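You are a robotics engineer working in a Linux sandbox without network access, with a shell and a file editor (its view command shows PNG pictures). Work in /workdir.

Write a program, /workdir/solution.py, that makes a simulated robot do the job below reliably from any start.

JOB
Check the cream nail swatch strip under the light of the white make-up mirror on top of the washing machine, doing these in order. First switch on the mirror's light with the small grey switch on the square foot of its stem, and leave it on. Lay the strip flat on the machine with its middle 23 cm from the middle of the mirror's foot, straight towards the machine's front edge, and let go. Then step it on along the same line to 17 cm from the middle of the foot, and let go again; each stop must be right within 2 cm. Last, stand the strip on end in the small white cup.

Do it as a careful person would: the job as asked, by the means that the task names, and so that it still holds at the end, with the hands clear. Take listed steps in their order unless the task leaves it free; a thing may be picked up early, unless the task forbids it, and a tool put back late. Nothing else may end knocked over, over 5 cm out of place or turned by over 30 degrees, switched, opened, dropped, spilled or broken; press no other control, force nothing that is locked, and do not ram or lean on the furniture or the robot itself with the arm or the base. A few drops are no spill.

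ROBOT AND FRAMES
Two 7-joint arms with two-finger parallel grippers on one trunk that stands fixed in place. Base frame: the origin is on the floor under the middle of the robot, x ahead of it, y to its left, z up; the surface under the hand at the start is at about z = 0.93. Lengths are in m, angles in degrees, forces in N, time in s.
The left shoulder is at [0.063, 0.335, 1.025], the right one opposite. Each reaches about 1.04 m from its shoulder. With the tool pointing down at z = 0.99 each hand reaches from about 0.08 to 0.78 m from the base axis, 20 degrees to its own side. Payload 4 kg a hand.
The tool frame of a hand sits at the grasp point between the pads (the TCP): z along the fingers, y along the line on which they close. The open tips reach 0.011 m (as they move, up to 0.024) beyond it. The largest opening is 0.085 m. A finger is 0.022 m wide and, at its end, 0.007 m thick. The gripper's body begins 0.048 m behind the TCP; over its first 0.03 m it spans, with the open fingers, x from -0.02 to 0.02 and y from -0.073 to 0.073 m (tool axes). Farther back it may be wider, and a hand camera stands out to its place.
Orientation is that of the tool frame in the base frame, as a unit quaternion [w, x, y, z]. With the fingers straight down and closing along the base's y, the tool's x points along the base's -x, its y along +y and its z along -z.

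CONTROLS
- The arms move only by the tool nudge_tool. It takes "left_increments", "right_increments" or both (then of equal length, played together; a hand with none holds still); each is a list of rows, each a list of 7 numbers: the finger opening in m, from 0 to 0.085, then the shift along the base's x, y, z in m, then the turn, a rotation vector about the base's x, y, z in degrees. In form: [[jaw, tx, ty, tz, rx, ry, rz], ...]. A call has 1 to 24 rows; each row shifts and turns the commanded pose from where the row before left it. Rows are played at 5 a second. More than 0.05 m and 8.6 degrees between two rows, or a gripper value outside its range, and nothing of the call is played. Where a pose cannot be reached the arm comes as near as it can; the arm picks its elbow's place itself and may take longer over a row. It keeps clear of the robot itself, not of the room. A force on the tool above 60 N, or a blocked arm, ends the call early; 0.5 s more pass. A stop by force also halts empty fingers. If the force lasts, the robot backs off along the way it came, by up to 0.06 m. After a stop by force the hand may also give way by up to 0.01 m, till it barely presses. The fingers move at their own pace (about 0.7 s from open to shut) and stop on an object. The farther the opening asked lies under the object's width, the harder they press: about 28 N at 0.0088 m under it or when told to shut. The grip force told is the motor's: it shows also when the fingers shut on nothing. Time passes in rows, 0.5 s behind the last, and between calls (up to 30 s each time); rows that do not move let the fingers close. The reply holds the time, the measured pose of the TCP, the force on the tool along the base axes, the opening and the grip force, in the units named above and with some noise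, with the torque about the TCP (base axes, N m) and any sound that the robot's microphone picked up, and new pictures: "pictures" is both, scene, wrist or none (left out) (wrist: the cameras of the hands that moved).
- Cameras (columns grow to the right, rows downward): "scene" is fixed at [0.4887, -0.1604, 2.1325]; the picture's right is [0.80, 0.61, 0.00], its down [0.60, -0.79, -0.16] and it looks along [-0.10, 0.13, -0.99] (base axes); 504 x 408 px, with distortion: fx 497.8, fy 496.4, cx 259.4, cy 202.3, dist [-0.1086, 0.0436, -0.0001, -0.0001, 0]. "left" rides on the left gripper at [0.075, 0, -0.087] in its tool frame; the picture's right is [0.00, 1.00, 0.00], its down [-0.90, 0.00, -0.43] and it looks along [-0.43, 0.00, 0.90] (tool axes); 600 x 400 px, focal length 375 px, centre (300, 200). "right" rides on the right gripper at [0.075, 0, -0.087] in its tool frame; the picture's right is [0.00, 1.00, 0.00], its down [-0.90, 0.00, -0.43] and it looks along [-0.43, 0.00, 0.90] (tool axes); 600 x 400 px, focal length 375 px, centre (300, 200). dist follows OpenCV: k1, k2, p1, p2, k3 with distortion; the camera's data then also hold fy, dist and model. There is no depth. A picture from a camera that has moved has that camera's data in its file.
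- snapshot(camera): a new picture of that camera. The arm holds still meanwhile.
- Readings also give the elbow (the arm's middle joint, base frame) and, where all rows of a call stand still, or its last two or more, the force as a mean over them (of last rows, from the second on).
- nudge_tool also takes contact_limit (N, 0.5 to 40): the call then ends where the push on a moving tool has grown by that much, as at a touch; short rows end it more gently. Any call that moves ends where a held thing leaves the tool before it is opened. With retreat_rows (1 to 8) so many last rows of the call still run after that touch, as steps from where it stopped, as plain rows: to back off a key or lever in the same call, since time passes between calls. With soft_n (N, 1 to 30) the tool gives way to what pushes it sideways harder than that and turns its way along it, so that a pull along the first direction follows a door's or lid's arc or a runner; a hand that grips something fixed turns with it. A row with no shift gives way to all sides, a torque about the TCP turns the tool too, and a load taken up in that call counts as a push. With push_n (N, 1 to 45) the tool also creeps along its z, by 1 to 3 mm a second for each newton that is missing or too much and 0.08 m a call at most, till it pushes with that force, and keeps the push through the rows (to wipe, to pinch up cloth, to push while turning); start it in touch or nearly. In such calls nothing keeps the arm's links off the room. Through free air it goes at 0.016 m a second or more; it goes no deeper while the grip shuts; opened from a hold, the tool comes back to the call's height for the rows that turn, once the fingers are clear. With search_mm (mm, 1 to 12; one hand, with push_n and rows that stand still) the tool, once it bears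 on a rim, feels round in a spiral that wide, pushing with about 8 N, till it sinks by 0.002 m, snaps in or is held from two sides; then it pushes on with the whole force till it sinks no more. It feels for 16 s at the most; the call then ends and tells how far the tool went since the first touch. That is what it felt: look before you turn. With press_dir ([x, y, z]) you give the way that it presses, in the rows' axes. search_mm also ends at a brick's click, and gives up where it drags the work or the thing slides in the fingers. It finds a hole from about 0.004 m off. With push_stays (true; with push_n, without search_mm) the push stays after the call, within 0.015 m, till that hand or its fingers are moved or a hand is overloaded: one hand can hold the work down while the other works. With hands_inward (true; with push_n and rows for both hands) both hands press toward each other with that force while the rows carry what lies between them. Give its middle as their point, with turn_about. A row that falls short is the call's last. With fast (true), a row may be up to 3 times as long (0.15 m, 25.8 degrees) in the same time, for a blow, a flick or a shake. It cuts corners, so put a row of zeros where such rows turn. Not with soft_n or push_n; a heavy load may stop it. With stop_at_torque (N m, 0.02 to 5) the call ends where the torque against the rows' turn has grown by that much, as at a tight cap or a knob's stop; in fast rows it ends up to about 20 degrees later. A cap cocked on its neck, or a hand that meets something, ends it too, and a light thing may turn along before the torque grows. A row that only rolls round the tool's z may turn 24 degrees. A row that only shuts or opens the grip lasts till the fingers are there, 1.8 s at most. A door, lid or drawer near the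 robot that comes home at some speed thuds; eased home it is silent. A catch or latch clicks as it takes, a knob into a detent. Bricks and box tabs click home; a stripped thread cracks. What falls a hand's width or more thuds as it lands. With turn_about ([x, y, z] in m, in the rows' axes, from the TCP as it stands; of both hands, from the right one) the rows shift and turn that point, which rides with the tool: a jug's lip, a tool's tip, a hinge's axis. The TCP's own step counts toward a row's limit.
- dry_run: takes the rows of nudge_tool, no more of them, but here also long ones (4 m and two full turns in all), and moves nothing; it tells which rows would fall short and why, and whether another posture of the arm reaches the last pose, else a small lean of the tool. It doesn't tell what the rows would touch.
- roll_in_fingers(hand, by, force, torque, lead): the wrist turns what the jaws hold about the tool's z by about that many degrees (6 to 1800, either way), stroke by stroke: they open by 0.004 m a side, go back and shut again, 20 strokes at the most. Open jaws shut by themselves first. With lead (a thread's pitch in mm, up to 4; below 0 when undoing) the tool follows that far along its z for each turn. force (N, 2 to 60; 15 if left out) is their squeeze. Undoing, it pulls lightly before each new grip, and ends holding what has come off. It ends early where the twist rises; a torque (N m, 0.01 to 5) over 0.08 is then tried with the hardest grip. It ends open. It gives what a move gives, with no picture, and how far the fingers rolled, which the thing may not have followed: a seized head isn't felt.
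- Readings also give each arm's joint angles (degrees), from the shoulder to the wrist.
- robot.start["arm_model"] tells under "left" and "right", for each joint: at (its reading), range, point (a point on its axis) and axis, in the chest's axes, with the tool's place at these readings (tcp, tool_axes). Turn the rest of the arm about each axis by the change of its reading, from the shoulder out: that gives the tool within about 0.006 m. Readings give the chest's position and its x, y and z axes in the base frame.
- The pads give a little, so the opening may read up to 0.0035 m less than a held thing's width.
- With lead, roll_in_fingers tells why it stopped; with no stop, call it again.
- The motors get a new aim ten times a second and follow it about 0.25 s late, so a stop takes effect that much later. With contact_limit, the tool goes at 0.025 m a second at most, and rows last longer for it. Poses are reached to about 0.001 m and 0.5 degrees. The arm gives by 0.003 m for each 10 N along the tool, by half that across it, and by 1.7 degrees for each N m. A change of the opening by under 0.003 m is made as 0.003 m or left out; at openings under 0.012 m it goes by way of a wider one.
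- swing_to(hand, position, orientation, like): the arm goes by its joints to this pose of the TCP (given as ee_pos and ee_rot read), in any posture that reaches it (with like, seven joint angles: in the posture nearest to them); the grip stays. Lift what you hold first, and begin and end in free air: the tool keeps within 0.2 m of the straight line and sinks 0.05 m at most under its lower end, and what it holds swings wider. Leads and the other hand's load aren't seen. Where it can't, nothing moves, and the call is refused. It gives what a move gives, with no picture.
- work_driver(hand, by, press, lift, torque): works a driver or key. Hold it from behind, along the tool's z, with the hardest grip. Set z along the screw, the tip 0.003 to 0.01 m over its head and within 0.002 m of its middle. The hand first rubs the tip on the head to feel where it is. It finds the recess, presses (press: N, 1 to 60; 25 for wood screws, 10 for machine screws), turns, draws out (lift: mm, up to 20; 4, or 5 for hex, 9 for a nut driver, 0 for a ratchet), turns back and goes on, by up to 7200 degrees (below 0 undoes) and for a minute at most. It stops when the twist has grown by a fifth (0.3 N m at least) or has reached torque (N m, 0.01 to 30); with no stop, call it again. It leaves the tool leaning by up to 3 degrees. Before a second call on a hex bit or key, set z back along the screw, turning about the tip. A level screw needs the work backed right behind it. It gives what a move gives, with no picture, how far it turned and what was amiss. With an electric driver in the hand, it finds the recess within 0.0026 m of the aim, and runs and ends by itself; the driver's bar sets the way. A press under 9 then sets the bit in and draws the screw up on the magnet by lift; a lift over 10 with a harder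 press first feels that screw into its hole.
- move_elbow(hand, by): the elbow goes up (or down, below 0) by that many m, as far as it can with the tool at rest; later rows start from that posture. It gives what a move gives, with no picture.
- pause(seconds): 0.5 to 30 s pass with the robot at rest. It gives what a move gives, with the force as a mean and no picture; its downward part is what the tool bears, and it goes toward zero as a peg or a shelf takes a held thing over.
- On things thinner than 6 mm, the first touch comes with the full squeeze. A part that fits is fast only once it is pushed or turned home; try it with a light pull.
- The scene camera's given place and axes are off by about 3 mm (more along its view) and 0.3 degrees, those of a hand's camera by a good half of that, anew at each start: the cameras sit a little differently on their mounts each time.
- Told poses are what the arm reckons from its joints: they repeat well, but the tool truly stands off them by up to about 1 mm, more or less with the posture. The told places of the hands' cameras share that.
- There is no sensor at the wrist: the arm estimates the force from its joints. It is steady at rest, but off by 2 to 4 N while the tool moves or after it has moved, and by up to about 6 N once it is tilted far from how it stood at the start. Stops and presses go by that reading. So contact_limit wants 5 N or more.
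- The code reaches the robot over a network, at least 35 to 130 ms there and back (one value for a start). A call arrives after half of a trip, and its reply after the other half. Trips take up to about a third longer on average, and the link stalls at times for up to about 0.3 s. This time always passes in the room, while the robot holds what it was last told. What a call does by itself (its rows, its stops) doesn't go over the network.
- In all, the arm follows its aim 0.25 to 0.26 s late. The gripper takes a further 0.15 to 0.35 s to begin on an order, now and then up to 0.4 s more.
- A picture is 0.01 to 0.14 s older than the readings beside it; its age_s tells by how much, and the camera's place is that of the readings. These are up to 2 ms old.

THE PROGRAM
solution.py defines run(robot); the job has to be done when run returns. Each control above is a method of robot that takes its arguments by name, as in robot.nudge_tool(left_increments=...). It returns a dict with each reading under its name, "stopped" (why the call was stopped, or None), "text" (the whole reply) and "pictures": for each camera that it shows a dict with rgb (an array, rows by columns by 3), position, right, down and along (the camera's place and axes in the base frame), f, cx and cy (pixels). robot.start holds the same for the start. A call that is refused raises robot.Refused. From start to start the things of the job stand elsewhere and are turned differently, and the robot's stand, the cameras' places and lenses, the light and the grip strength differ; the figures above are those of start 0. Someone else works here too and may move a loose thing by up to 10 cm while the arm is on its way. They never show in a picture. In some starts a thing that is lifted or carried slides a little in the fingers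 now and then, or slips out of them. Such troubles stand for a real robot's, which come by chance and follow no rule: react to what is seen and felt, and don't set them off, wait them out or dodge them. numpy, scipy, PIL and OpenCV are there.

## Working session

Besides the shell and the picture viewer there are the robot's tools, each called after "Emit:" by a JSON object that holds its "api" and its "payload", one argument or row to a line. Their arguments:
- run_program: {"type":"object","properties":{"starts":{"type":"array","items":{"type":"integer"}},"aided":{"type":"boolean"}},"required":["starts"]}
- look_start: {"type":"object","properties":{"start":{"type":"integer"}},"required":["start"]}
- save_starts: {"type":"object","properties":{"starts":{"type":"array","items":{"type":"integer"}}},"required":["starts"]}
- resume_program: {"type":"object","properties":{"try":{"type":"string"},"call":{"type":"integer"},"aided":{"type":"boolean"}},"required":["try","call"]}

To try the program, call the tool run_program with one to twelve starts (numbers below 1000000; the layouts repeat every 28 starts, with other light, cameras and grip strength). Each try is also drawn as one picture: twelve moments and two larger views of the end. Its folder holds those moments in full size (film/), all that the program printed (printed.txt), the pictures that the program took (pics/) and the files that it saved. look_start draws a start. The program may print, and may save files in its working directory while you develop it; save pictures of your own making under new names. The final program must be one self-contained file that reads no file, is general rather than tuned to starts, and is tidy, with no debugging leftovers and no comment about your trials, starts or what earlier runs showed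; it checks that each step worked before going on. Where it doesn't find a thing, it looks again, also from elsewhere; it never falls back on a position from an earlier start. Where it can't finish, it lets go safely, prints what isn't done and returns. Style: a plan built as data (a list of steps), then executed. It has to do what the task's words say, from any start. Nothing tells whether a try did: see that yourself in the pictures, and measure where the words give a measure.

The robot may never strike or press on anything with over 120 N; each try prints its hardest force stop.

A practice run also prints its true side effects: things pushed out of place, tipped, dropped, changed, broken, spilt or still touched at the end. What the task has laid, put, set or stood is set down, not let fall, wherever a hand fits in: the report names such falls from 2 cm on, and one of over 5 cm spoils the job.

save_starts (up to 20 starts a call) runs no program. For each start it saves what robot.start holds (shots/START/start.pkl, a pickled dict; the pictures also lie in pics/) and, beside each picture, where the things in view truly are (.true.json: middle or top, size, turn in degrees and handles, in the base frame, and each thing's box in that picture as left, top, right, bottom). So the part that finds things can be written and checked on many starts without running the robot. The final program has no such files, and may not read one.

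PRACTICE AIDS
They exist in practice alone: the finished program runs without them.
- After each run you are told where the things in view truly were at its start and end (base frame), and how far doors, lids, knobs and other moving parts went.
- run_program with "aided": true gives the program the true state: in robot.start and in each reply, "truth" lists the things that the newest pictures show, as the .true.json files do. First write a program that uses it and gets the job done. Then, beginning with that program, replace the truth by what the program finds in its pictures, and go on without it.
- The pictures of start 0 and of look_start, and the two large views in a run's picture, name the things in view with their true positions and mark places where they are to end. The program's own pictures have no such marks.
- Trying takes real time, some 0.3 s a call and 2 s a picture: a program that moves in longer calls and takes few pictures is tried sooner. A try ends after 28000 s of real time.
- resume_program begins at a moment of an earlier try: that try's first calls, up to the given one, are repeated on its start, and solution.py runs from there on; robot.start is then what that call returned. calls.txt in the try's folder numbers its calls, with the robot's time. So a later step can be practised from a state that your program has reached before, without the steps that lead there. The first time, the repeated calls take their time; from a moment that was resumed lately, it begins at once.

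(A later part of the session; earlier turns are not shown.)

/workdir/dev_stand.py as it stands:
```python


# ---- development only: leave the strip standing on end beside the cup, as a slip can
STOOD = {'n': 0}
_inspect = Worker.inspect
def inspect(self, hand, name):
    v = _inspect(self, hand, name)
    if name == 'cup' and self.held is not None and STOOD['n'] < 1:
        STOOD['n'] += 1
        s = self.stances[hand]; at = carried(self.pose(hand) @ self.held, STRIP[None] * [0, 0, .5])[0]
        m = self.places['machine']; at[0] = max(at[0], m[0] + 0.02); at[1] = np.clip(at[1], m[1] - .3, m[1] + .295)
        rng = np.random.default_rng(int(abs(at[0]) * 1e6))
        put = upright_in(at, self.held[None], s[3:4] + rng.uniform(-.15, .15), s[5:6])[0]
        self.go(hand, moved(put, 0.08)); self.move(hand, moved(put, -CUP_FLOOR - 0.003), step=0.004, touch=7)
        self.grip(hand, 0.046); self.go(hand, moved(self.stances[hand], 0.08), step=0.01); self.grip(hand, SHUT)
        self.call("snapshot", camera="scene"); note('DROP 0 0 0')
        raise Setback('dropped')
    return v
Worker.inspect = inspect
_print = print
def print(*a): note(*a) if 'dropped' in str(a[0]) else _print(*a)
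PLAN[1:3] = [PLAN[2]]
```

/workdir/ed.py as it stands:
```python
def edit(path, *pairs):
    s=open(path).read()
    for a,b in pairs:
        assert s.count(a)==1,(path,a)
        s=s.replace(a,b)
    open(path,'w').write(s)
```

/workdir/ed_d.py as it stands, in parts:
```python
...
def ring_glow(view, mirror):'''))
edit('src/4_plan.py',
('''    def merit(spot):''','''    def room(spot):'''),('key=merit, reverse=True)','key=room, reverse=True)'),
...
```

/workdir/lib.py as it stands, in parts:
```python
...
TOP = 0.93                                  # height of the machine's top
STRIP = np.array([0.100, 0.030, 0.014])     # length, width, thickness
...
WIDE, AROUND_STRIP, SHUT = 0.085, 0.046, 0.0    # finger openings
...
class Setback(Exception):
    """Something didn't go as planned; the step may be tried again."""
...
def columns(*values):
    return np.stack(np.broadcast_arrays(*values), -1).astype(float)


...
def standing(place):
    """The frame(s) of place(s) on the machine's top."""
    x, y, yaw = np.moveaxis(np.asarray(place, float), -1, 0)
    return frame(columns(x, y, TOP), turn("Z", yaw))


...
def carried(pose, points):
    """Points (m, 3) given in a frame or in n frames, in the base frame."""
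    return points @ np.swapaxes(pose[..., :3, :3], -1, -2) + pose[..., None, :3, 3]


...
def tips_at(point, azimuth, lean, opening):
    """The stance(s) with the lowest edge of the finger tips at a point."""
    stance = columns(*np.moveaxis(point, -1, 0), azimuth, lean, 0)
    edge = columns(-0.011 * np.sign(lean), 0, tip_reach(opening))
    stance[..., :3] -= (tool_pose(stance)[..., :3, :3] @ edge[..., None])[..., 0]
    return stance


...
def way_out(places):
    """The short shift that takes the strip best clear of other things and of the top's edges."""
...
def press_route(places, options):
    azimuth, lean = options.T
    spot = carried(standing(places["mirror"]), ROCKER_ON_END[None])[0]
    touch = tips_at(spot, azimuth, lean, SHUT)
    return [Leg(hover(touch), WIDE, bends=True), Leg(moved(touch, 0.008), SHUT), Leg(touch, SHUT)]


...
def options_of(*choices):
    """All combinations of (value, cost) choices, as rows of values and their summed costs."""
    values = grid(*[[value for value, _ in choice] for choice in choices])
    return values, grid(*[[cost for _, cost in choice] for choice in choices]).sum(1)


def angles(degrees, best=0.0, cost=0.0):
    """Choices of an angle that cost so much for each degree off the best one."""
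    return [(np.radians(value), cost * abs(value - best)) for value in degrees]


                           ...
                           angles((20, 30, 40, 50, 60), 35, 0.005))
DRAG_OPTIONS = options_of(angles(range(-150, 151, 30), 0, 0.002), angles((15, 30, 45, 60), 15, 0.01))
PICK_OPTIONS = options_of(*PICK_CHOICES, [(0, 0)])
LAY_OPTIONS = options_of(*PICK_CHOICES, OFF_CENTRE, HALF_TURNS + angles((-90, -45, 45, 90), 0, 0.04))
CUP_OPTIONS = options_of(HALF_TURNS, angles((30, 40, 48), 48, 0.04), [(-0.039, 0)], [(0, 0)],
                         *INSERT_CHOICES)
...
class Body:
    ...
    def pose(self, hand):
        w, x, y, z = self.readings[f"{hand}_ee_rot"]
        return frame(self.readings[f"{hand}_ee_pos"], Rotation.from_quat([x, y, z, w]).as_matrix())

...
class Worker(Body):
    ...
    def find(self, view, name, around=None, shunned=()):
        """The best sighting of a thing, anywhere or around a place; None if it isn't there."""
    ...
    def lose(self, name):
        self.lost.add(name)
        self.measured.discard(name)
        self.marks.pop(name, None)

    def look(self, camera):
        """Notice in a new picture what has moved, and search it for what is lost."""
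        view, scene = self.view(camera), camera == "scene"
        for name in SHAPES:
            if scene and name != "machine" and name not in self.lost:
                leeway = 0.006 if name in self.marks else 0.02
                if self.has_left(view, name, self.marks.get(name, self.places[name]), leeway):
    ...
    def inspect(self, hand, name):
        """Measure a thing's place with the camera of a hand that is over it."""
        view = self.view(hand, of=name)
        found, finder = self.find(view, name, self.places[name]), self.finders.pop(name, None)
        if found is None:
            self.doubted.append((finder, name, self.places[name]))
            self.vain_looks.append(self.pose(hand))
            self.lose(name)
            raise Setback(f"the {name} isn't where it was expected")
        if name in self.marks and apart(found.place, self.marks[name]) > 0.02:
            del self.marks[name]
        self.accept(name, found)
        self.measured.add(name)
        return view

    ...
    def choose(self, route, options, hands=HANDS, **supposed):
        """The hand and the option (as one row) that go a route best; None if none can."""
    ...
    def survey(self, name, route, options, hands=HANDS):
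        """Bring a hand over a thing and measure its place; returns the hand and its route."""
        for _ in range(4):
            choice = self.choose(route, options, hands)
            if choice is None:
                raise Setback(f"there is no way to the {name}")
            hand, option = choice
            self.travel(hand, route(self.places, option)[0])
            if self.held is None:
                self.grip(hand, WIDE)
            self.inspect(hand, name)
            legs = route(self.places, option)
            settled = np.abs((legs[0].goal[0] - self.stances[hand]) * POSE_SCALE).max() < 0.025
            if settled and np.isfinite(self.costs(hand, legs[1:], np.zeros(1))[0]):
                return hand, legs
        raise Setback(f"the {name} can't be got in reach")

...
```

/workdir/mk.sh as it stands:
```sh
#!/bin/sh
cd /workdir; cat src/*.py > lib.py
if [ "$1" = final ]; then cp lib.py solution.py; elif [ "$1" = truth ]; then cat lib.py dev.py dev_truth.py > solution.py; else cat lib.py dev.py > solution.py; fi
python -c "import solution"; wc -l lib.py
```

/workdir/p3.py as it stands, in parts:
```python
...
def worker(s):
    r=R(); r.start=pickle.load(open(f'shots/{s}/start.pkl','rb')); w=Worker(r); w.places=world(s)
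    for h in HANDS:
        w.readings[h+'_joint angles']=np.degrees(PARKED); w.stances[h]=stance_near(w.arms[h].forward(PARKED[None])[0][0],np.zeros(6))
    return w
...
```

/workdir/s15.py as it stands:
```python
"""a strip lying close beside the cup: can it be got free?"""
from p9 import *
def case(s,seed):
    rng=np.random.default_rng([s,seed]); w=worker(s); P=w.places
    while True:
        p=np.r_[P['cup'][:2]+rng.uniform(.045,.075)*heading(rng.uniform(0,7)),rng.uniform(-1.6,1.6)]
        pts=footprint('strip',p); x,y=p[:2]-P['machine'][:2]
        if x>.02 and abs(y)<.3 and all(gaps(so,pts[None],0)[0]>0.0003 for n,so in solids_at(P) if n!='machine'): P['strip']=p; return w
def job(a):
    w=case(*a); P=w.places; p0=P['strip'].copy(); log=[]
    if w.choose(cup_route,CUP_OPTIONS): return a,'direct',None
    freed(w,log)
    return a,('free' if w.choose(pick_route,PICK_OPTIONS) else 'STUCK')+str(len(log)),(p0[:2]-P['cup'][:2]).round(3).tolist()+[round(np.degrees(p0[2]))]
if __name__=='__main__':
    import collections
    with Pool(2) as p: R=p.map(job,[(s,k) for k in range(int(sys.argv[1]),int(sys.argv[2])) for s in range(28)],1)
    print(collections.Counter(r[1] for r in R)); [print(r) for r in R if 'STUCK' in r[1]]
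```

```bash
cd /workdir; cat p9.py; sed -n 1,40p p3.py
```

```text
from p3 import *
import os
def footprint(name,p):
    if name=='strip': return carried(standing(p),grid(np.linspace(-.05,.05,11),np.linspace(-.015,.015,4),[.007]))
    return carried(standing(p),np.vstack([ring({'cup':.03,'pot':.022}[name],.007),[[0,0,.007]]]))
def free(P,name,p):
    pts=footprint(name,p)[None]
    x,y=p[:2]-P['machine'][:2]
    if x<0.01 or x>.58 or abs(y)>.29: return False
    for n,s in solids_at(P):
        if n not in('machine',name) and gaps(s,pts,0)[0]<0.004: return False
    if name!='strip' and np.linalg.norm(footprint('strip',P['strip'])[:,:2]-p[:2],axis=1).min()<.034: return False
    return True
def shove(P,name,rng):
    for _ in range(200):
        p=P[name]+np.r_[rng.uniform(.03,.1)*heading(rng.uniform(0,7)),0]
        if free(P,name,p): P[name]=p; return
def freed(w,log):
    for _ in range(3):
        if w.choose(roomy_pick_route,PICK_OPTIONS) or not w.choose(drag_route,DRAG_OPTIONS): return
        w.places['strip']=w.places['strip']+way_out(w.places); log.append('drag')
def job(a):
    s,seed=a; rng=np.random.default_rng([s,seed]); w=worker(s); P=w.places; log=[]; t=time.time()
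    for n,e in(('mirror',.0015),('strip',.0015),('cup',.003),('pot',.003),('machine',.003)):
        if n in P: P[n]=P[n]+np.r_[rng.normal(0,e,2),rng.normal(0,.005)]
    what=['none','strip0','strip1','strip2','cup'][seed%5]
    bad=None
    if not w.choose(press_route,PRESS_OPTIONS): bad='press'
    for i,d in enumerate((.23,.17)):
        if bad: break
        if what==f'strip{i}': shove(P,'strip',rng)
        stop=np.r_[carried(standing(P['mirror']),FOOT_MIDDLE[None])[0,:2]-d*heading(P['machine'][2]),P['machine'][2]]
        freed(w,log); P['stop']=stop
        if not w.choose(lay_route,LAY_OPTIONS): bad=f'lay{d}'
        else: P['strip']=stop+np.r_[rng.normal(0,.002,2),0]
    if not bad:
        if what=='strip2': shove(P,'strip',rng)
        if what=='cup': shove(P,'cup',rng)
        if not w.choose(cup_route,CUP_OPTIONS):
            freed(w,log); log.append('room')
            if not any(w.choose(cup_route,CUP_OPTIONS,strip=p) and w.choose(lay_route,LAY_OPTIONS,stop=p) for p in roomy_places(P)): bad='cup'
    return s,seed,what,bad,log,dict(P),time.time()-t
if __name__=='__main__':
    seeds=range(int(sys.argv[1]),int(sys.argv[2])); out=[]
    with Pool(2) as p:
        for r in p.imap(job,[(s,k) for k in seeds for s in range(28)]):
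            out.append(r)
            if r[3] or r[4]: print(*r[:5],{k:v[:2].round(3).tolist() for k,v in r[5].items() if k in('mirror','strip','cup','pot')} if r[3] else '',flush=True)
    pickle.dump(out,open(f'p9_{sys.argv[1]}.pkl','wb')); print(len(out),'cases',sum(bool(r[3]) for r in out),'bad',np.mean([r[6] for r in out]))
import sys,pickle,time,json
from lib import *
from multiprocessing import Pool
np.set_printoptions(precision=2,suppress=True,linewidth=200)
def world(s):
    T={}
    for c in ['scene','left','right']:
        for t in json.load(open(f'shots/{s}/pics/000_{c}.true.json'))['things']: T[t['name']]=t
    P=dict(machine=np.r_[np.array(T['washer top']['top'][:2])-[.323,0],0],mirror=np.r_[np.array(T['mirror light switch']['pivot'][:2])-[.037,-.033],0])
    for k,n in (('strip','nail swatch'),('cup','rinsing cup'),('pot','gel polish pot')):
        if n in T: P[k]=np.r_[T[n]['centre'][:2],0]
    return P
class R: pass
def worker(s):
    r=R(); r.start=pickle.load(open(f'shots/{s}/start.pkl','rb')); w=Worker(r); w.places=world(s)
    for h in HANDS:
        w.readings[h+'_joint angles']=np.degrees(PARKED); w.stances[h]=stance_near(w.arms[h].forward(PARKED[None])[0][0],np.zeros(6))
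    return w
def cost(w,route,opts,**k):
    c=w.choose(route,opts,**k)
    if c is None: return None
    return f"{c[0][0]} {w.costs(c[0],route({**w.places,**k},c[1]),np.zeros(1))[0]:.2f} {c[1][0]}"
def job(s):
    w=worker(s); m=w.places['mirror']; t=time.time(); line=f'{s:2d}'
    for n,route,o,k in(('press',press_route,PRESS_OPTIONS,{}),('lay',lay_route,LAY_OPTIONS,dict(stop=m-[.23,0,0])),('step',lay_route,LAY_OPTIONS,dict(strip=m-[.23,0,0],stop=m-[.17,0,0])),('cup',cup_route,CUP_OPTIONS,dict(strip=m-[.17,0,0]))):
        line+=f' | {n} {cost(w,route,o,**k)}'
    return line+f' {time.time()-t:.0f}s'
if __name__=='__main__':
    with Pool(2) as p:
        for l in p.imap(job,[int(x) for x in sys.argv[1:]] or range(28)): print(' '.join(l.split()),flush=True)
```

```bash
cd /workdir; export OMP_NUM_THREADS=1; python - <<'EOF'
from ed import edit
edit('src/4_plan.py',('''    azimuth, lean = options.T
    touch = tips_at(np.r_[places["strip"][:2], TOP + STRIP[2]], azimuth, lean, SHUT)
''','''    azimuth, lean, along = options.T
    spots = carried(standing(places["strip"]), columns(along, 0, STRIP[2]))
    touch = tips_at(spots, azimuth, lean, SHUT)
'''),
('''DRAG_OPTIONS = options_of(angles(range(-150, 151, 30), 0, 0.002), angles((15, 30, 45, 60), 15, 0.01))
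''','''DRAG_OPTIONS = options_of(angles(range(-150, 151, 30), 0, 0.002), angles((15, 30, 45, 60), 15, 0.01),
                          [(0, 0), (-0.033, 0.5), (0.033, 0.5)])
'''))
EOF
cat src/*.py > lib.py; time python s15.py 0 3
cat > s17.py <<'EOF'
from p9 import *
w=worker(15); P=w.places; P['strip']=np.array([.634,.141,-.466]); P['cup'][:2]=.652,.178; print(P)
for i in range(5):
    print('pick',w.choose(pick_route,PICK_OPTIONS),'roomy',w.choose(roomy_pick_route,PICK_OPTIONS),'drag',w.choose(drag_route,DRAG_OPTIONS),way_out(P)*100, 'cup', w.choose(cup_route,CUP_OPTIONS))
    P['strip']=P['strip']+way_out(P)
EOF
python s17.py
```

```text
Counter({'direct': 54, 'free0': 17, 'free1': 10, 'STUCK3': 2, 'STUCK0': 1})
((15, 0), 'STUCK3', [0.051, -0.054, 63])
((16, 0), 'STUCK0', [0.068, -0.021, -84])
((11, 1), 'STUCK3', [0.05, 0.009, 77])
{'machine': array([0.35, 0.03, 0.  ]), 'mirror': array([ 0.74, -0.08,  0.  ]), 'strip': array([ 0.63,  0.14, -0.47]), 'cup': array([0.65, 0.18, 0.  ]), 'pot': array([ 0.62, -0.22,  0.  ])}
pick None roomy None drag ('left', array([[ 0.52,  1.05, -0.03]])) [-2.22 -3.33  0.  ] cup None
pick ('left', array([[ 0.  ,  0.52, -0.04,  0.  ]])) roomy ('left', array([[ 0.  ,  0.52, -0.04,  0.  ]])) drag ('left', array([[0.52, 0.26, 0.  ]])) [-2.22 -3.33  0.  ] cup ('left', array([[ 0.  ,  0.7 , -0.04,  0.  ,  0.35,  3.14, -0.06]]))
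pick ('left', array([[0.  , 0.52, 0.  , 0.  ]])) roomy ('left', array([[0.  , 0.52, 0.  , 0.  ]])) drag ('left', array([[0.  , 0.26, 0.  ]])) [-2.83 -2.83  0.  ] cup ('left', array([[ 0.  ,  0.7 , -0.04,  0.  ,  0.7 ,  3.14,  0.06]]))
pick ('left', array([[0.  , 0.52, 0.  , 0.  ]])) roomy ('left', array([[0.  , 0.52, 0.  , 0.  ]])) drag ('left', array([[0.  , 0.26, 0.  ]])) [-2.83 -2.83  0.  ] cup ('left', array([[ 0.  ,  0.7 , -0.04,  0.  ,  0.7 ,  3.14,  0.06]]))
pick ('left', array([[0.  , 0.52, 0.  , 0.  ]])) roomy ('left', array([[0.  , 0.52, 0.  , 0.  ]])) drag ('left', array([[0.  , 0.26, 0.  ]])) [2.83 2.83 0.  ] cup ('right', array([[ 0.  ,  0.84, -0.04,  0.  ,  0.7 , -3.14,  0.06]]))
real	2m31.261s
user	4m57.472s
sys	0m0.705s
```

```bash
cd /workdir; export OMP_NUM_THREADS=1; md5sum solution.py final_v5.py; diff -r src_v5 src | head -150
cat > s18.py <<'EOF'
from s15 import *
for a in((15,0),(16,0),(11,1)):
    w=case(*a); P=w.places; print(a,P)
    for i in range(6):
        c=w.choose(drag_route,DRAG_OPTIONS)
        print('  ',P['strip'].round(3).tolist(),'pick',bool(w.choose(pick_route,PICK_OPTIONS)),'roomy',bool(w.choose(roomy_pick_route,PICK_OPTIONS)),'drag',c,way_out(P)*100,flush=True)
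        if not c: break
        P['strip']=P['strip']+way_out(P)
EOF
time python s18.py
```

```text
017989f2777224e55b386b964ce48b22  solution.py
017989f2777224e55b386b964ce48b22  final_v5.py
diff -r src_v5/2_see.py src/2_see.py
68c68,72
< def outline(corners, height, weight=1.0, tint=0.0, closed=True, near_side=False, spacing=0.004):
---
> # When an edge shows: always, to a camera on its darker side, or to one that looks past it.
> ALWAYS, NEAR_SIDE, GRAZED = range(3)
> 
> 
> def outline(corners, height, weight=1.0, tint=0.0, closed=True, shows=ALWAYS, spacing=0.004):
71,72c75,76
<     A row holds a point, the way to the lighter side, a weight, whether the point
<     only shows to a camera on its darker side, and how much yellow counts as light.
---
>     A row holds a point, the way to the lighter side, a weight, when the point
>     shows, and how much yellow counts as light.
81c85
<                   weight * length / count, near_side, tint] for k in range(count)]
---
>                   weight * length / count, shows, tint] for k in range(count)]
84a89,95
> def uprights(half_x, half_y, height, weight, tint, count=20):
>     """Outline rows along the upright edges of a block."""
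>     x, y, z = grid((-1, 1), (-1, 1), height * (np.arange(count) + 0.5) / count).T
>     return columns(x * half_x, y * half_y, z, -0.7 * x, -0.71 * y, 0,
>                    weight * height / count, GRAZED, tint)
> 
> 
131a143,150
> def looks_cream_on_end(view, pose):
>     """The strip's upper end is about as light as the top, and no part is much yellower."""
>     around = view.colour(pose, ring(0.03, 0))
>     end = view.colour(pose, patch(-0.003, 0.003, -0.01, 0.01, STRIP[0])) - around
>     stem = view.colour(pose, columns(0, 0, np.linspace(0.005, 0.055, 11))) - around
>     return end[0] > -0.23 and -0.05 < end[1] < 0.12 and -0.05 < stem[1] < 0.14
> 
> 
158,159c177,179
< # to fit for the share of it that is hidden.
< Shape = namedtuple("Shape", "edges yaws cell least test sure screen wary", defaults=(1.0, None, 0.0))
---
> # to fit for the share of it that is hidden; tries: how many likely places are followed up.
> Shape = namedtuple("Shape", "edges yaws cell least test sure screen wary tries",
>                    defaults=(1.0, None, 0.0, 10))
163c183
<     outline(rectangle(-0.049, 0.049, -0.015, 0.015), 0.0, 0.5, tint=3, near_side=True)])
---
>     outline(rectangle(-0.049, 0.049, -0.015, 0.015), 0.0, 0.5, tint=3, shows=NEAR_SIDE)])
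184c204
< # How a strip that has fallen may lie.
---
> # How a strip that has fallen may come to rest.
189a210,214
> STRIP_ON_END = Shape(np.vstack([
>     outline(rectangle(-0.0055, 0.0055, -0.014, 0.014), 0.098, tint=6),
>     outline(rectangle(-0.0055, 0.0055, -0.014, 0.014), 0.0015, tint=15, shows=NEAR_SIDE),
>     uprights(0.0045, 0.014, STRIP[0], 0.35, tint=15),
> ]), np.radians(np.arange(-90, 90, 15)), 0.002, (0.5, 0.1), looks_cream_on_end, wary=0.3, tries=40)
202,203c227,230
<     facing = (sight * across).sum(-1) > 0.1 * np.linalg.norm(sight, axis=-1)
<     weight = edges[:, 6] * (facing | (edges[:, 7] == 0))
---
>     facing = (sight * across).sum(-1)
>     near_side = facing > 0.1 * np.linalg.norm(sight, axis=-1)
>     grazed = np.abs(facing) < 0.7 * np.linalg.norm(sight[..., :2], axis=-1)
>     weight = edges[:, 6] * np.choose(edges[:, 7].astype(int), (True, near_side, grazed))
240c267
< def likely_places(view, shape, bounds, count=10):
---
> def likely_places(view, shape, bounds):
242c269
<     edges = shape.edges[shape.edges[:, 7] == 0]
---
>     edges = shape.edges[shape.edges[:, 7] == ALWAYS]
263c290
<     peaks = peaks[np.argsort(-fits[tuple(peaks.T)])[:count]]
---
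>     peaks = peaks[np.argsort(-fits[tuple(peaks.T)])[:shape.tries]]
277a305,309
> 
> 
> def merit(sighting):
>     """Ranks sightings. Part of a lying strip can pass for one on end, which has to fit far better."""
>     return 2 * sighting.fit + sighting.weakest + sighting.seen - 0.7 * (sighting.shape is STRIP_ON_END)
diff -r src_v5/4_plan.py src/4_plan.py
151c151
<     def merit(spot):
---
>     def room(spot):
155c155
<     spots = sorted(carried(standing(places["machine"]), spots), key=merit, reverse=True)
---
>     spots = sorted(carried(standing(places["machine"]), spots), key=room, reverse=True)
191,192c191,193
<     azimuth, lean = options.T
<     touch = tips_at(np.r_[places["strip"][:2], TOP + STRIP[2]], azimuth, lean, SHUT)
---
>     azimuth, lean, along = options.T
>     spots = carried(standing(places["strip"]), columns(along, 0, STRIP[2]))
>     touch = tips_at(spots, azimuth, lean, SHUT)
198,199c199,200
< def pick_route(places, options, opening=AROUND_STRIP):
<     take, held = pinch(places["strip"], *options.T[:4])
---
> def taking(take, held, opening):
>     """The legs that take the strip at a stance and lift it."""
203a205,208
> def pick_route(places, options):
>     return taking(*pinch(places["strip"], *options.T[:4]), AROUND_STRIP)
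> 
> 
205c210
<     return pick_route(places, options, AROUND_STRIP + 0.008)
---
>     return taking(*pinch(places["strip"], *options.T[:4]), AROUND_STRIP + 0.008)
231a237,245
> def on_end_route(places, options):
>     """The cup route for a strip that stands on end; that is looked at more from above."""
>     lying, held = pinch(places["strip"], *options.T[:4])
>     take = moved(upright_in(places["strip"], held, lying[:, 3], options[:, -2]), -CUP_FLOOR)
>     watch, *pick = taking(take, held, AROUND_STRIP)
>     steeper = take - np.radians([0, 0, 0, 0, 25, 0])
>     return [watch._replace(goal=hover(steeper)), *pick, *insert_route(places, options, held)]
> 
> 
250c264,265
< DRAG_OPTIONS = options_of(angles(range(-150, 151, 30), 0, 0.002), angles((15, 30, 45, 60), 15, 0.01))
---
> DRAG_OPTIONS = options_of(angles(range(-150, 151, 30), 0, 0.002), angles((15, 30, 45, 60), 15, 0.01),
>                           [(0, 0), (-0.033, 0.5), (0.033, 0.5)])
diff -r src_v5/5_job.py src/5_job.py
120a121
>         self.vanished = False       # whether the strip was found neither lying nor in the cup
135c136
<             shapes += [STRIP_FACE_DOWN, STRIP_ON_SIDE]
---
>             shapes += [STRIP_FACE_DOWN, STRIP_ON_SIDE] + [STRIP_ON_END] * self.vanished
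138c139
<         return max(found, key=lambda s: 2 * s.fit + s.weakest + s.seen, default=None)
---
>         return max(found, key=merit, default=None)
429a431,434
>     def way_to_cup(self, places, options):
>         route = on_end_route if self.shapes["strip"] is STRIP_ON_END else cup_route
>         return route(places, options)
> 
432c437
<         if self.choose(cup_route, CUP_OPTIONS):
---
>         if self.shapes["strip"] is STRIP_ON_END or self.choose(cup_route, CUP_OPTIONS):
449c454,455
(15, 0) {'machine': array([0.35, 0.03, 0.  ]), 'mirror': array([ 0.74, -0.08,  0.  ]), 'strip': array([0.7 , 0.13, 1.1 ]), 'cup': array([0.65, 0.18, 0.  ]), 'pot': array([ 0.62, -0.22,  0.  ])}
   [0.703, 0.126, 1.1] pick False roomy False drag ('left', array([[-0.52,  0.26, -0.03]])) [ 2.83 -2.83  0.  ]
   [0.731, 0.098, 1.1] pick False roomy False drag ('left', array([[0.52, 0.52, 0.  ]])) [3.33 2.22 0.  ]
   [0.765, 0.12, 1.1] pick False roomy False drag ('left', array([[0.  , 0.52, 0.  ]])) [-2.83 -2.83  0.  ]
   [0.736, 0.092, 1.1] pick False roomy False drag ('left', array([[0.  , 0.52, 0.  ]])) [2.83 2.83 0.  ]
   [0.765, 0.12, 1.1] pick False roomy False drag ('left', array([[0.  , 0.52, 0.  ]])) [-2.83 -2.83  0.  ]
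   [0.736, 0.092, 1.1] pick False roomy False drag ('left', array([[0.  , 0.52, 0.  ]])) [2.83 2.83 0.  ]
(16, 0) {'machine': array([ 0.35, -0.03,  0.  ]), 'mirror': array([0.73, 0.08, 0.  ]), 'strip': array([ 0.85,  0.25, -1.46]), 'cup': array([0.79, 0.27, 0.  ])}
   [0.854, 0.249, -1.458] pick False roomy False drag None [ 3.33 -2.22  0.  ]
(11, 1) {'machine': array([ 0.35, -0.03,  0.  ]), 'mirror': array([0.74, 0.05, 0.  ]), 'strip': array([0.7 , 0.18, 1.35]), 'cup': array([0.65, 0.17, 0.  ])}
   [0.702, 0.176, 1.348] pick False roomy False drag ('left', array([[-1.05,  1.05,  0.03]])) [3.7  1.53 0.  ]
   [0.739, 0.191, 1.348] pick False roomy False drag ('left', array([[-1.05,  0.52,  0.03]])) [3.33 2.22 0.  ]
   [0.773, 0.213, 1.348] pick False roomy False drag ('left', array([[-0.52,  0.52,  0.  ]])) [4. 0. 0.]
   [0.813, 0.213, 1.348] pick False roomy False drag ('left', array([[-0.52,  0.52,  0.  ]])) [-4.  0.  0.]
   [0.773, 0.213, 1.348] pick False roomy False drag ('left', array([[-0.52,  0.52,  0.  ]])) [4. 0. 0.]
   [0.813, 0.213, 1.348] pick False roomy False drag ('left', array([[-0.52,  0.52,  0.  ]])) [-4.  0.  0.]
real	0m56.106s
user	0m55.696s
sys	0m0.140s
```

```bash
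cd /workdir; python - <<'EOF'
from ed import edit
edit('src/5_job.py',('''        self.marks.pop(name, None)

    def look(''','''        self.marks.pop(name, None)

    def doubt(self, name):
        """Lose a thing, and don't believe it again of the camera that put it at that place."""
        self.doubted.append((self.finders.pop(name, None), name, self.places[name]))
        self.lose(name)

    def look('''),
('''        found, finder = self.find(view, name, self.places[name]), self.finders.pop(name, None)
        if found is None:
            self.doubted.append((finder, name, self.places[name]))
            self.vain_looks.append(self.pose(hand))
            self.lose(name)
            raise Setback(f"the {name} isn't where it was expected")
''','''        found = self.find(view, name, self.places[name])
        if found is None:
            self.vain_looks.append(self.pose(hand))
            self.doubt(name)
            raise Setback(f"the {name} isn't where it was expected")
        self.finders.pop(name, None)
'''),
('''            if choice is None:
                raise Setback(f"there is no way to the {name}")
''','''            if choice is None:
                if name in self.finders:
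                    self.doubt(name)
                raise Setback(f"there is no way to the {name}")
'''))
EOF
./mk.sh; cat lib.py dev.py dev_stand.py > solution.py; python -c "import solution"
```

```text
1312 lib.py
```

Emit:
{"api": "run_program", "payload": {
  "starts": [14016,14011,14015,14010,14019,14012],
  "aided": true
}}

```text
start 14016: the program ran to its end; ended at 456 s after 199 calls; force stops 0; side effects: none; picture: runs/036_start14016/film.png
truly, at the start (base frame, m): mirror light switch middle [0.766, 0.051, 0.958], turned to -0.0 degrees (shut 0.0, open 24.0); nail swatch middle [0.502, -0.14, 0.937], turned 90.0 degrees; washer top top [0.675, -0.025, 0.93], turned -90.0 degrees; rinsing cup middle [0.786, 0.27, 0.968], turned 167.0 degrees; washer program dial middle [0.336, -0.02, 0.856], turned to -0.0 degrees (shut 0.0, open 315.0); washer soap drawer middle [0.427, 0.191, 0.85], slid to 0.0 (shut 0.0, open 0.2); washer power button middle [0.344, -0.205, 0.84], slid to -0.0 (shut 0.0, open 0.002); make-up mirror head middle [0.729, 0.11, 1.13], turned to 0.0 degrees (shut 0.0, open 60.0); washer start button middle [0.344, -0.31, 0.84], slid to -0.0 (shut 0.0, open 0.002); make-up mirror lid middle [0.699, 0.048, 0.956], turned to -0.0 degrees (shut 0.0, open 92.0)
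truly, at the end (base frame, m): mirror light switch middle [0.765, 0.051, 0.958], turned to 23.9 degrees (shut 0.0, open 24.0); nail swatch middle [0.718, 0.255, 0.98], turned -123.0 degrees; washer top top [0.675, -0.025, 0.93], turned -90.0 degrees; rinsing cup middle [0.786, 0.27, 0.968], turned 167.0 degrees; lint screen middle [0.5, -0.54, 0.954], turned 0.0 degrees; dryer water tank middle [0.418, -0.482, 0.848], slid to 0.0 (shut 0.0, open 0.2); lint ball middle [0.47, -0.7, 0.935], turned 150.0 degrees; washer soap drawer middle [0.427, 0.191, 0.85], slid to 0.0 (shut 0.0, open 0.2); lint ball middle [0.44, -0.74, 0.935], turned 0.0 degrees; dryer program dial middle [0.336, -0.695, 0.856], turned to -0.0 degrees (shut 0.0, open 315.0); lint ball middle [0.57, -0.73, 0.935], turned 100.0 degrees
truly, parts that move: mirror light switch turns from 0 (shut) to 24 (open) degrees: -0 at the start, -0 to 23.9 on the way, 23.9 at the end; washer program dial turns from 0 (shut) to 315 (open) degrees: -0 at the start, -0 to -0 on the way, -0 at the end; washer soap drawer slides from 0 (shut) to 200 (open) mm: 0 at the start, 0 to 0 on the way, 0 at the end; washer power button slides from 0 (shut) to 2 (open) mm: -0 at the start, -0 to -0 on the way, -0 at the end; make-up mirror head turns from 0 (shut) to 60 (open) degrees: 0 at the start, 0 to 0 on the way, 0 at the end; washer start button slides from 0 (shut) to 2 (open) mm: -0 at the start, -0 to -0 on the way, -0 at the end; make-up mirror lid turns from 0 (shut) to 92 (open) degrees: -0 at the start, -0 to -0 on the way, -0 at the end; dryer water tank slides from 0 (shut) to 200 (open) mm: 0 at the start, 0 to 0 on the way, 0 at the end
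SB stand the strip on end in the cup: the strip isn't where it was expected
SB stand the strip on end in the cup: the strip isn't where it was expected
SB stand the strip on end in the cup: the strip isn't where it was expected
SB stand the strip on end in the cup: the strip isn't where it was expected
SB stand the strip on end in the cup: there is no way to the strip
SB stand the strip on end in the cup: the strip isn't where it was expected
SB stand the strip on end in the cup: there is no way to the strip
SB stand the strip on end in the cup: there is no way to the strip
SB stand the strip on end in the cup: the strip isn't where it was expected
SB stand the strip on end in the cup: there is no way to the strip
SB stand the strip on end in the cup: there is no way to the strip
Not done: stand the strip on end in the cup

start 14011: the program ran to its end; ended at 186 s after 76 calls; force stops 0; side effects: none; picture: runs/036_start14011/film.png
truly, at the start (base frame, m): mirror light switch middle [0.775, 0.012, 0.958], turned to -0.0 degrees (shut 0.0, open 24.0); nail swatch middle [0.418, -0.206, 0.937], turned 90.0 degrees; washer top top [0.675, -0.025, 0.93], turned -90.0 degrees; rinsing cup middle [0.652, 0.167, 0.968], turned -67.0 degrees; washer program dial middle [0.336, -0.02, 0.856], turned to -0.0 degrees (shut 0.0, open 315.0); washer power button middle [0.344, -0.205, 0.84], slid to -0.0 (shut 0.0, open 0.002); washer soap drawer middle [0.427, 0.191, 0.85], slid to 0.0 (shut 0.0, open 0.2); make-up mirror head middle [0.738, 0.071, 1.13], turned to 0.0 degrees (shut 0.0, open 60.0); washer start button middle [0.344, -0.31, 0.84], slid to -0.0 (shut 0.0, open 0.002); make-up mirror lid middle [0.708, 0.009, 0.956], turned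 to -0.0 degrees (shut 0.0, open 92.0)
truly, at the end (base frame, m): mirror light switch middle [0.774, 0.012, 0.958], turned to 24.0 degrees (shut 0.0, open 24.0); nail swatch middle [0.652, 0.164, 0.989], turned 90.0 degrees; washer top top [0.675, -0.025, 0.93], turned -90.0 degrees; rinsing cup middle [0.652, 0.167, 0.968], turned -67.0 degrees; lint screen middle [0.5, -0.54, 0.954], turned 0.0 degrees; dryer water tank middle [0.418, -0.482, 0.848], slid to 0.0 (shut 0.0, open 0.2); washer soap drawer middle [0.427, 0.191, 0.85], slid to 0.0 (shut 0.0, open 0.2); dryer program dial middle [0.336, -0.695, 0.856], turned to -0.0 degrees (shut 0.0, open 315.0); gel polish pot middle [0.699, -0.31, 0.939], turned 0.0 degrees
truly, parts that move: mirror light switch turns from 0 (shut) to 24 (open) degrees: -0 at the start, -0 to 24 on the way, 24 at the end; washer program dial turns from 0 (shut) to 315 (open) degrees: -0 at the start, -0 to -0 on the way, -0 at the end; washer power button slides from 0 (shut) to 2 (open) mm: -0 at the start, -0 to -0 on the way, -0 at the end; washer soap drawer slides from 0 (shut) to 200 (open) mm: 0 at the start, 0 to 0 on the way, 0 at the end; make-up mirror head turns from 0 (shut) to 60 (open) degrees: 0 at the start, 0 to 0 on the way, 0 at the end; washer start button slides from 0 (shut) to 2 (open) mm: -0 at the start, -0 to -0 on the way, -0 at the end; make-up mirror lid turns from 0 (shut) to 92 (open) degrees: -0 at the start, -0 to -0 on the way, -0 at the end; dryer water tank slides from 0 (shut) to 200 (open) mm: 0 at the start, 0 to 0 on the way, 0 at the end

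start 14015: the program ran to its end; ended at 627 s after 331 calls; force stops 0; side effects: rinsing cup tipped; rinsing cup was pushed out of place; picture: runs/036_start14015/film.png
truly, at the start (base frame, m): mirror light switch middle [0.78, -0.113, 0.958], turned to -0.0 degrees (shut 0.0, open 24.0); nail swatch middle [0.526, -0.113, 0.937], turned 90.0 degrees; washer top top [0.675, 0.025, 0.93], turned -90.0 degrees; rinsing cup middle [0.652, 0.18, 0.968], turned 108.0 degrees; washer power button middle [0.344, -0.155, 0.84], slid to -0.0 (shut 0.0, open 0.002); washer start button middle [0.344, -0.26, 0.84], slid to -0.0 (shut 0.0, open 0.002); gel polish pot middle [0.62, -0.223, 0.939], turned 0.0 degrees; washer program dial middle [0.336, 0.03, 0.856], turned to -0.0 degrees (shut 0.0, open 315.0); washer soap drawer middle [0.427, 0.241, 0.85], slid to 0.0 (shut 0.0, open 0.2); make-up mirror head middle [0.743, -0.054, 1.13], turned to 0.0 degrees (shut 0.0, open 60.0); make-up mirror lid middle [0.713, -0.116, 0.956], turned to -0.0 degrees (shut 0.0, open 92.0); dryer water tank middle [0.418, -0.432, 0.848], slid to 0.0 (shut 0.0, open 0.2)
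truly, at the end (base frame, m): mirror light switch middle [0.779, -0.114, 0.958], turned to 24.0 degrees (shut 0.0, open 24.0); nail swatch middle [0.654, 0.195, 0.937], turned 103.0 degrees; washer top top [0.675, 0.025, 0.93], turned -90.0 degrees; rinsing cup middle [0.512, 0.052, 0.959], turned 156.0 degrees; lint screen middle [0.5, -0.49, 0.954], turned 0.0 degrees; dryer water tank middle [0.418, -0.432, 0.848], slid to 0.0 (shut 0.0, open 0.2); lint ball middle [0.47, -0.65, 0.935], turned 150.0 degrees; washer soap drawer middle [0.427, 0.241, 0.85], slid to 0.0 (shut 0.0, open 0.2); dryer program dial middle [0.336, -0.645, 0.856], turned to -0.0 degrees (shut 0.0, open 315.0); gel polish pot middle [0.62, -0.223, 0.939], turned 0.0 degrees; washer power button middle [0.344, -0.155, 0.84], slid to -0.0 (shut 0.0, open 0.002)
truly, parts that move: mirror light switch turns from 0 (shut) to 24 (open) degrees: -0 at the start, -0 to 24 on the way, 24 at the end; washer power button slides from 0 (shut) to 2 (open) mm: -0 at the start, -0 to -0 on the way, -0 at the end; washer start button slides from 0 (shut) to 2 (open) mm: -0 at the start, -0 to -0 on the way, -0 at the end; washer program dial turns from 0 (shut) to 315 (open) degrees: -0 at the start, -0 to -0 on the way, -0 at the end; washer soap drawer slides from 0 (shut) to 200 (open) mm: 0 at the start, 0 to 0 on the way, 0 at the end; make-up mirror head turns from 0 (shut) to 60 (open) degrees: 0 at the start, 0 to 0 on the way, 0 at the end; make-up mirror lid turns from 0 (shut) to 92 (open) degrees: -0 at the start, -0 to -0 on the way, -0 at the end; dryer water tank slides from 0 (shut) to 200 (open) mm: 0 at the start, 0 to 0 on the way, 0 at the end
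SB stand the strip on end in the cup: the strip isn't seen in the cup
SB stand the strip on end in the cup: not found: cup
SB stand the strip on end in the cup: not found: cup
SB stand the strip on end in the cup: the cup isn't where it was expected
SB stand the strip on end in the cup: not found: cup
SB stand the strip on end in the cup: not found: cup
SB stand the strip on end in the cup: not found: cup
SB stand the strip on end in the cup: stopped in row 5 (left hand): the held thing left the tool; the commanded pose is now the measured one
SB stand the strip on end in the cup: not found: cup
SB stand the strip on end in the cup: not found: cup
SB stand the strip on end in the cup: not found: cup
Not done: stand the strip on end in the cup

start 14010: the program ran to its end; ended at 320 s after 148 calls; force stops 0; side effects: none; picture: runs/036_start14010/film.png
truly, at the start (base frame, m): mirror light switch middle [0.891, -0.113, 0.958], turned to -0.0 degrees (shut 0.0, open 24.0); nail swatch middle [0.526, -0.194, 0.937], turned 90.0 degrees; washer top top [0.725, -0.025, 0.93], turned -90.0 degrees; rinsing cup middle [0.779, 0.148, 0.968], turned 166.0 degrees; washer power button middle [0.394, -0.205, 0.84], slid to -0.0 (shut 0.0, open 0.002); washer soap drawer middle [0.477, 0.191, 0.85], slid to 0.0 (shut 0.0, open 0.2); washer program dial middle [0.386, -0.02, 0.856], turned to -0.0 degrees (shut 0.0, open 315.0); washer start button middle [0.394, -0.31, 0.84], slid to -0.0 (shut 0.0, open 0.002)
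truly, at the end (base frame, m): mirror light switch middle [0.891, -0.111, 0.958], turned to 24.0 degrees (shut 0.0, open 24.0); nail swatch middle [0.779, 0.148, 0.989], turned -110.0 degrees; washer top top [0.725, -0.025, 0.93], turned -90.0 degrees; rinsing cup middle [0.778, 0.148, 0.968], turned 166.0 degrees; lint screen middle [0.55, -0.54, 0.954], turned 0.0 degrees; washer start button middle [0.394, -0.31, 0.84], slid to -0.0 (shut 0.0, open 0.002); dryer water tank middle [0.468, -0.482, 0.848], slid to 0.0 (shut 0.0, open 0.2); washer power button middle [0.394, -0.205, 0.84], slid to -0.0 (shut 0.0, open 0.002); lint ball middle [0.52, -0.7, 0.935], turned 150.0 degrees; washer soap drawer middle [0.477, 0.191, 0.85], slid to 0.0 (shut 0.0, open 0.2); dryer program dial middle [0.386, -0.695, 0.856], turned to -0.0 degrees (shut 0.0, open 315.0); lint ball middle [0.49, -0.74, 0.935], turned 0.0 degrees; water heater dial middle [0.535, 0.748, 0.96], turned to 90.0 degrees (shut 0.0, open 180.0)
truly, parts that move: mirror light switch turns from 0 (shut) to 24 (open) degrees: -0 at the start, -0 to 24 on the way, 24 at the end; washer power button slides from 0 (shut) to 2 (open) mm: -0 at the start, -0 to -0 on the way, -0 at the end; washer soap drawer slides from 0 (shut) to 200 (open) mm: 0 at the start, 0 to 0 on the way, 0 at the end; washer program dial turns from 0 (shut) to 315 (open) degrees: -0 at the start, -0 to -0 on the way, -0 at the end; washer start button slides from 0 (shut) to 2 (open) mm: -0 at the start, -0 to -0 on the way, -0 at the end; water heater dial turns from 0 (shut) to 180 (open) degrees: 90 at the start, 90 to 90 on the way, 90 at the end; dryer water tank slides from 0 (shut) to 200 (open) mm: 0 at the start, 0 to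 0 on the way, 0 at the end; make-up mirror head turns from 0 (shut) to 60 (open) degrees: 0 at the start, 0 to 0 on the way, 0 at the end
SB stand the strip on end in the cup: the strip isn't where it was expected
SB stand the strip on end in the cup: the strip isn't where it was expected

start 14019: the program ran to its end; ended at 227 s after 114 calls; force stops 0; side effects: none; picture: runs/036_start14019/film.png
truly, at the start (base frame, m): mirror light switch middle [0.818, -0.123, 0.958], turned to -0.0 degrees (shut 0.0, open 24.0); nail swatch middle [0.44, -0.041, 0.937], turned 90.0 degrees; washer top top [0.625, -0.075, 0.93], turned -90.0 degrees; rinsing cup middle [0.498, 0.135, 0.968], turned 165.0 degrees; washer soap drawer middle [0.377, 0.141, 0.85], slid to 0.0 (shut 0.0, open 0.2); washer program dial middle [0.286, -0.07, 0.856], turned to -0.0 degrees (shut 0.0, open 315.0); gel polish pot middle [0.57, -0.265, 0.939], turned 0.0 degrees; washer power button middle [0.294, -0.255, 0.84], slid to -0.0 (shut 0.0, open 0.002); washer start button middle [0.294, -0.36, 0.84], slid to -0.0 (shut 0.0, open 0.002)
truly, at the end (base frame, m): mirror light switch middle [0.818, -0.121, 0.958], turned to 24.0 degrees (shut 0.0, open 24.0); nail swatch middle [0.498, 0.136, 0.989], turned -67.0 degrees; washer top top [0.625, -0.075, 0.93], turned -90.0 degrees; rinsing cup middle [0.498, 0.135, 0.968], turned 165.0 degrees; lint screen middle [0.45, -0.59, 0.954], turned 0.0 degrees; dryer water tank middle [0.368, -0.532, 0.848], slid to 0.0 (shut 0.0, open 0.2); gel polish pot middle [0.57, -0.265, 0.939], turned 0.0 degrees; lint ball middle [0.42, -0.75, 0.935], turned 150.0 degrees; washer soap drawer middle [0.377, 0.141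, 0.85], slid to 0.0 (shut 0.0, open 0.2); lint ball middle [0.39, -0.79, 0.935], turned 0.0 degrees; dryer program dial middle [0.286, -0.745, 0.856], turned to -0.0 degrees (shut 0.0, open 315.0)
truly, parts that move: mirror light switch turns from 0 (shut) to 24 (open) degrees: -0 at the start, -0 to 24 on the way, 24 at the end; washer soap drawer slides from 0 (shut) to 200 (open) mm: 0 at the start, 0 to 0 on the way, 0 at the end; washer program dial turns from 0 (shut) to 315 (open) degrees: -0 at the start, -0 to -0 on the way, -0 at the end; washer power button slides from 0 (shut) to 2 (open) mm: -0 at the start, -0 to -0 on the way, -0 at the end; washer start button slides from 0 (shut) to 2 (open) mm: -0 at the start, -0 to -0 on the way, -0 at the end; dryer water tank slides from 0 (shut) to 200 (open) mm: 0 at the start, 0 to 0 on the way, 0 at the end; dryer program dial turns from 0 (shut) to 315 (open) degrees: -0 at the start, -0 to -0 on the way, -0 at the end; make-up mirror head turns from 0 (shut) to 60 (open) degrees: 0 at the start, 0 to 0 on the way, 0 at the end

start 14012: the program ran to its end; ended at 223 s after 114 calls; force stops 0; side effects: none; picture: runs/036_start14012/film.png
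truly, at the start (base frame, m): mirror light switch middle [0.712, -0.001, 0.958], turned to -0.0 degrees (shut 0.0, open 24.0); nail swatch middle [0.52, -0.051, 0.937], turned 90.0 degrees; washer top top [0.625, -0.025, 0.93], turned -90.0 degrees; rinsing cup middle [0.461, 0.158, 0.968], turned 123.0 degrees; washer soap drawer middle [0.377, 0.191, 0.85], slid to 0.0 (shut 0.0, open 0.2); washer program dial middle [0.286, -0.02, 0.856], turned to -0.0 degrees (shut 0.0, open 315.0); washer power button middle [0.294, -0.205, 0.84], slid to -0.0 (shut 0.0, open 0.002); make-up mirror head middle [0.675, 0.058, 1.13], turned to 0.0 degrees (shut 0.0, open 60.0); washer start button middle [0.294, -0.31, 0.84], slid to -0.0 (shut 0.0, open 0.002); make-up mirror lid middle [0.645, -0.004, 0.956], turned to -0.0 degrees (shut 0.0, open 92.0); gel polish pot middle [0.611, -0.31, 0.939], turned 0.0 degrees; make-up mirror middle [0.675, 0.032, 1.03], turned 0.0 degrees
truly, at the end (base frame, m): mirror light switch middle [0.712, 0.001, 0.958], turned to 24.0 degrees (shut 0.0, open 24.0); nail swatch middle [0.458, 0.154, 0.989], turned -70.0 degrees; washer top top [0.625, -0.025, 0.93], turned -90.0 degrees; rinsing cup middle [0.461, 0.158, 0.968], turned 123.0 degrees; lint screen middle [0.45, -0.54, 0.954], turned 0.0 degrees; dryer water tank middle [0.368, -0.482, 0.848], slid to 0.0 (shut 0.0, open 0.2); lint ball middle [0.42, -0.7, 0.935], turned 150.0 degrees; gel polish pot middle [0.611, -0.31, 0.939], turned 0.0 degrees; washer soap drawer middle [0.377, 0.191, 0.85], slid to 0.0 (shut 0.0, open 0.2); dryer program dial middle [0.286, -0.695, 0.856], turned to -0.0 degrees (shut 0.0, open 315.0); lint ball middle [0.52, -0.73, 0.935], turned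 100.0 degrees
truly, parts that move: mirror light switch turns from 0 (shut) to 24 (open) degrees: -0 at the start, -0 to 24 on the way, 24 at the end; washer soap drawer slides from 0 (shut) to 200 (open) mm: 0 at the start, 0 to 0 on the way, 0 at the end; washer program dial turns from 0 (shut) to 315 (open) degrees: -0 at the start, -0 to -0 on the way, -0 at the end; washer power button slides from 0 (shut) to 2 (open) mm: -0 at the start, -0 to -0 on the way, -0 at the end; make-up mirror head turns from 0 (shut) to 60 (open) degrees: 0 at the start, 0 to 0 on the way, 0 at the end; washer start button slides from 0 (shut) to 2 (open) mm: -0 at the start, -0 to -0 on the way, -0 at the end; make-up mirror lid turns from 0 (shut) to 92 (open) degrees: -0 at the start, -0 to -0 on the way, -0 at the end; dryer water tank slides from 0 (shut) to 200 (open) mm: 0 at the start, 0 to 0 on the way, 0 at the end
```

```bash
cd /workdir; cp final_v5.py solution.py; ls runs | tail -7; cat brief.py
```

```text
035_start14024
036_start14010
036_start14011
036_start14012
036_start14015
036_start14016
036_start14019
import sys,re,glob
# the decisions of a run, in short
for d in sorted(glob.glob(f'runs/{int(sys.argv[1]):03d}_start*')):
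    if len(sys.argv)>2 and d.split('start')[1] not in sys.argv[2:]: continue
    print('==',d); n=0; out=[]
    for l in open(d+'/dev.txt'):
        l=l.strip(); m=re.match(r'(\d+) ',l)
        if m: n=int(m.group(1))
        if l.startswith('-> choose'): out.append(f"{n}:C"+re.sub(r'\s+|array|[()\[\]\']','',l.split('s',2)[2]))
        elif l.startswith('-> inspect'): out.append(f"{n}:"+re.sub(r'\[[^e]*\] ','',l.split('s ',1)[1],count=1).replace('  ',' '))
        elif l.startswith('-> has_left') and 'True' in l: out.append(f"{n}:LEFT"+l.split('s ',1)[1].split(',')[0])
        elif l.startswith('-> lower') and not l.endswith(' 0.0'): out.append(f"{n}:low {l.split()[-1]}")
        elif l.startswith('-> sees'): out.append(f"{n}:incup {l.split()[-1]}")
        elif l.startswith(('Setback','Not','Trace')): out.append(f"{n}:{l.upper()[-60:]}")
        elif l.startswith('Done'): out.append('DONE\n')
        elif m and 'stopped' in l and 'as much as was asked' not in l: out.append(f"{n}:STOP {l[l.index('stopped'):][:90]}")
        elif m and ('thud' in l): out.append(f"{n}:THUD")
    print(' '.join(out).rstrip())
```

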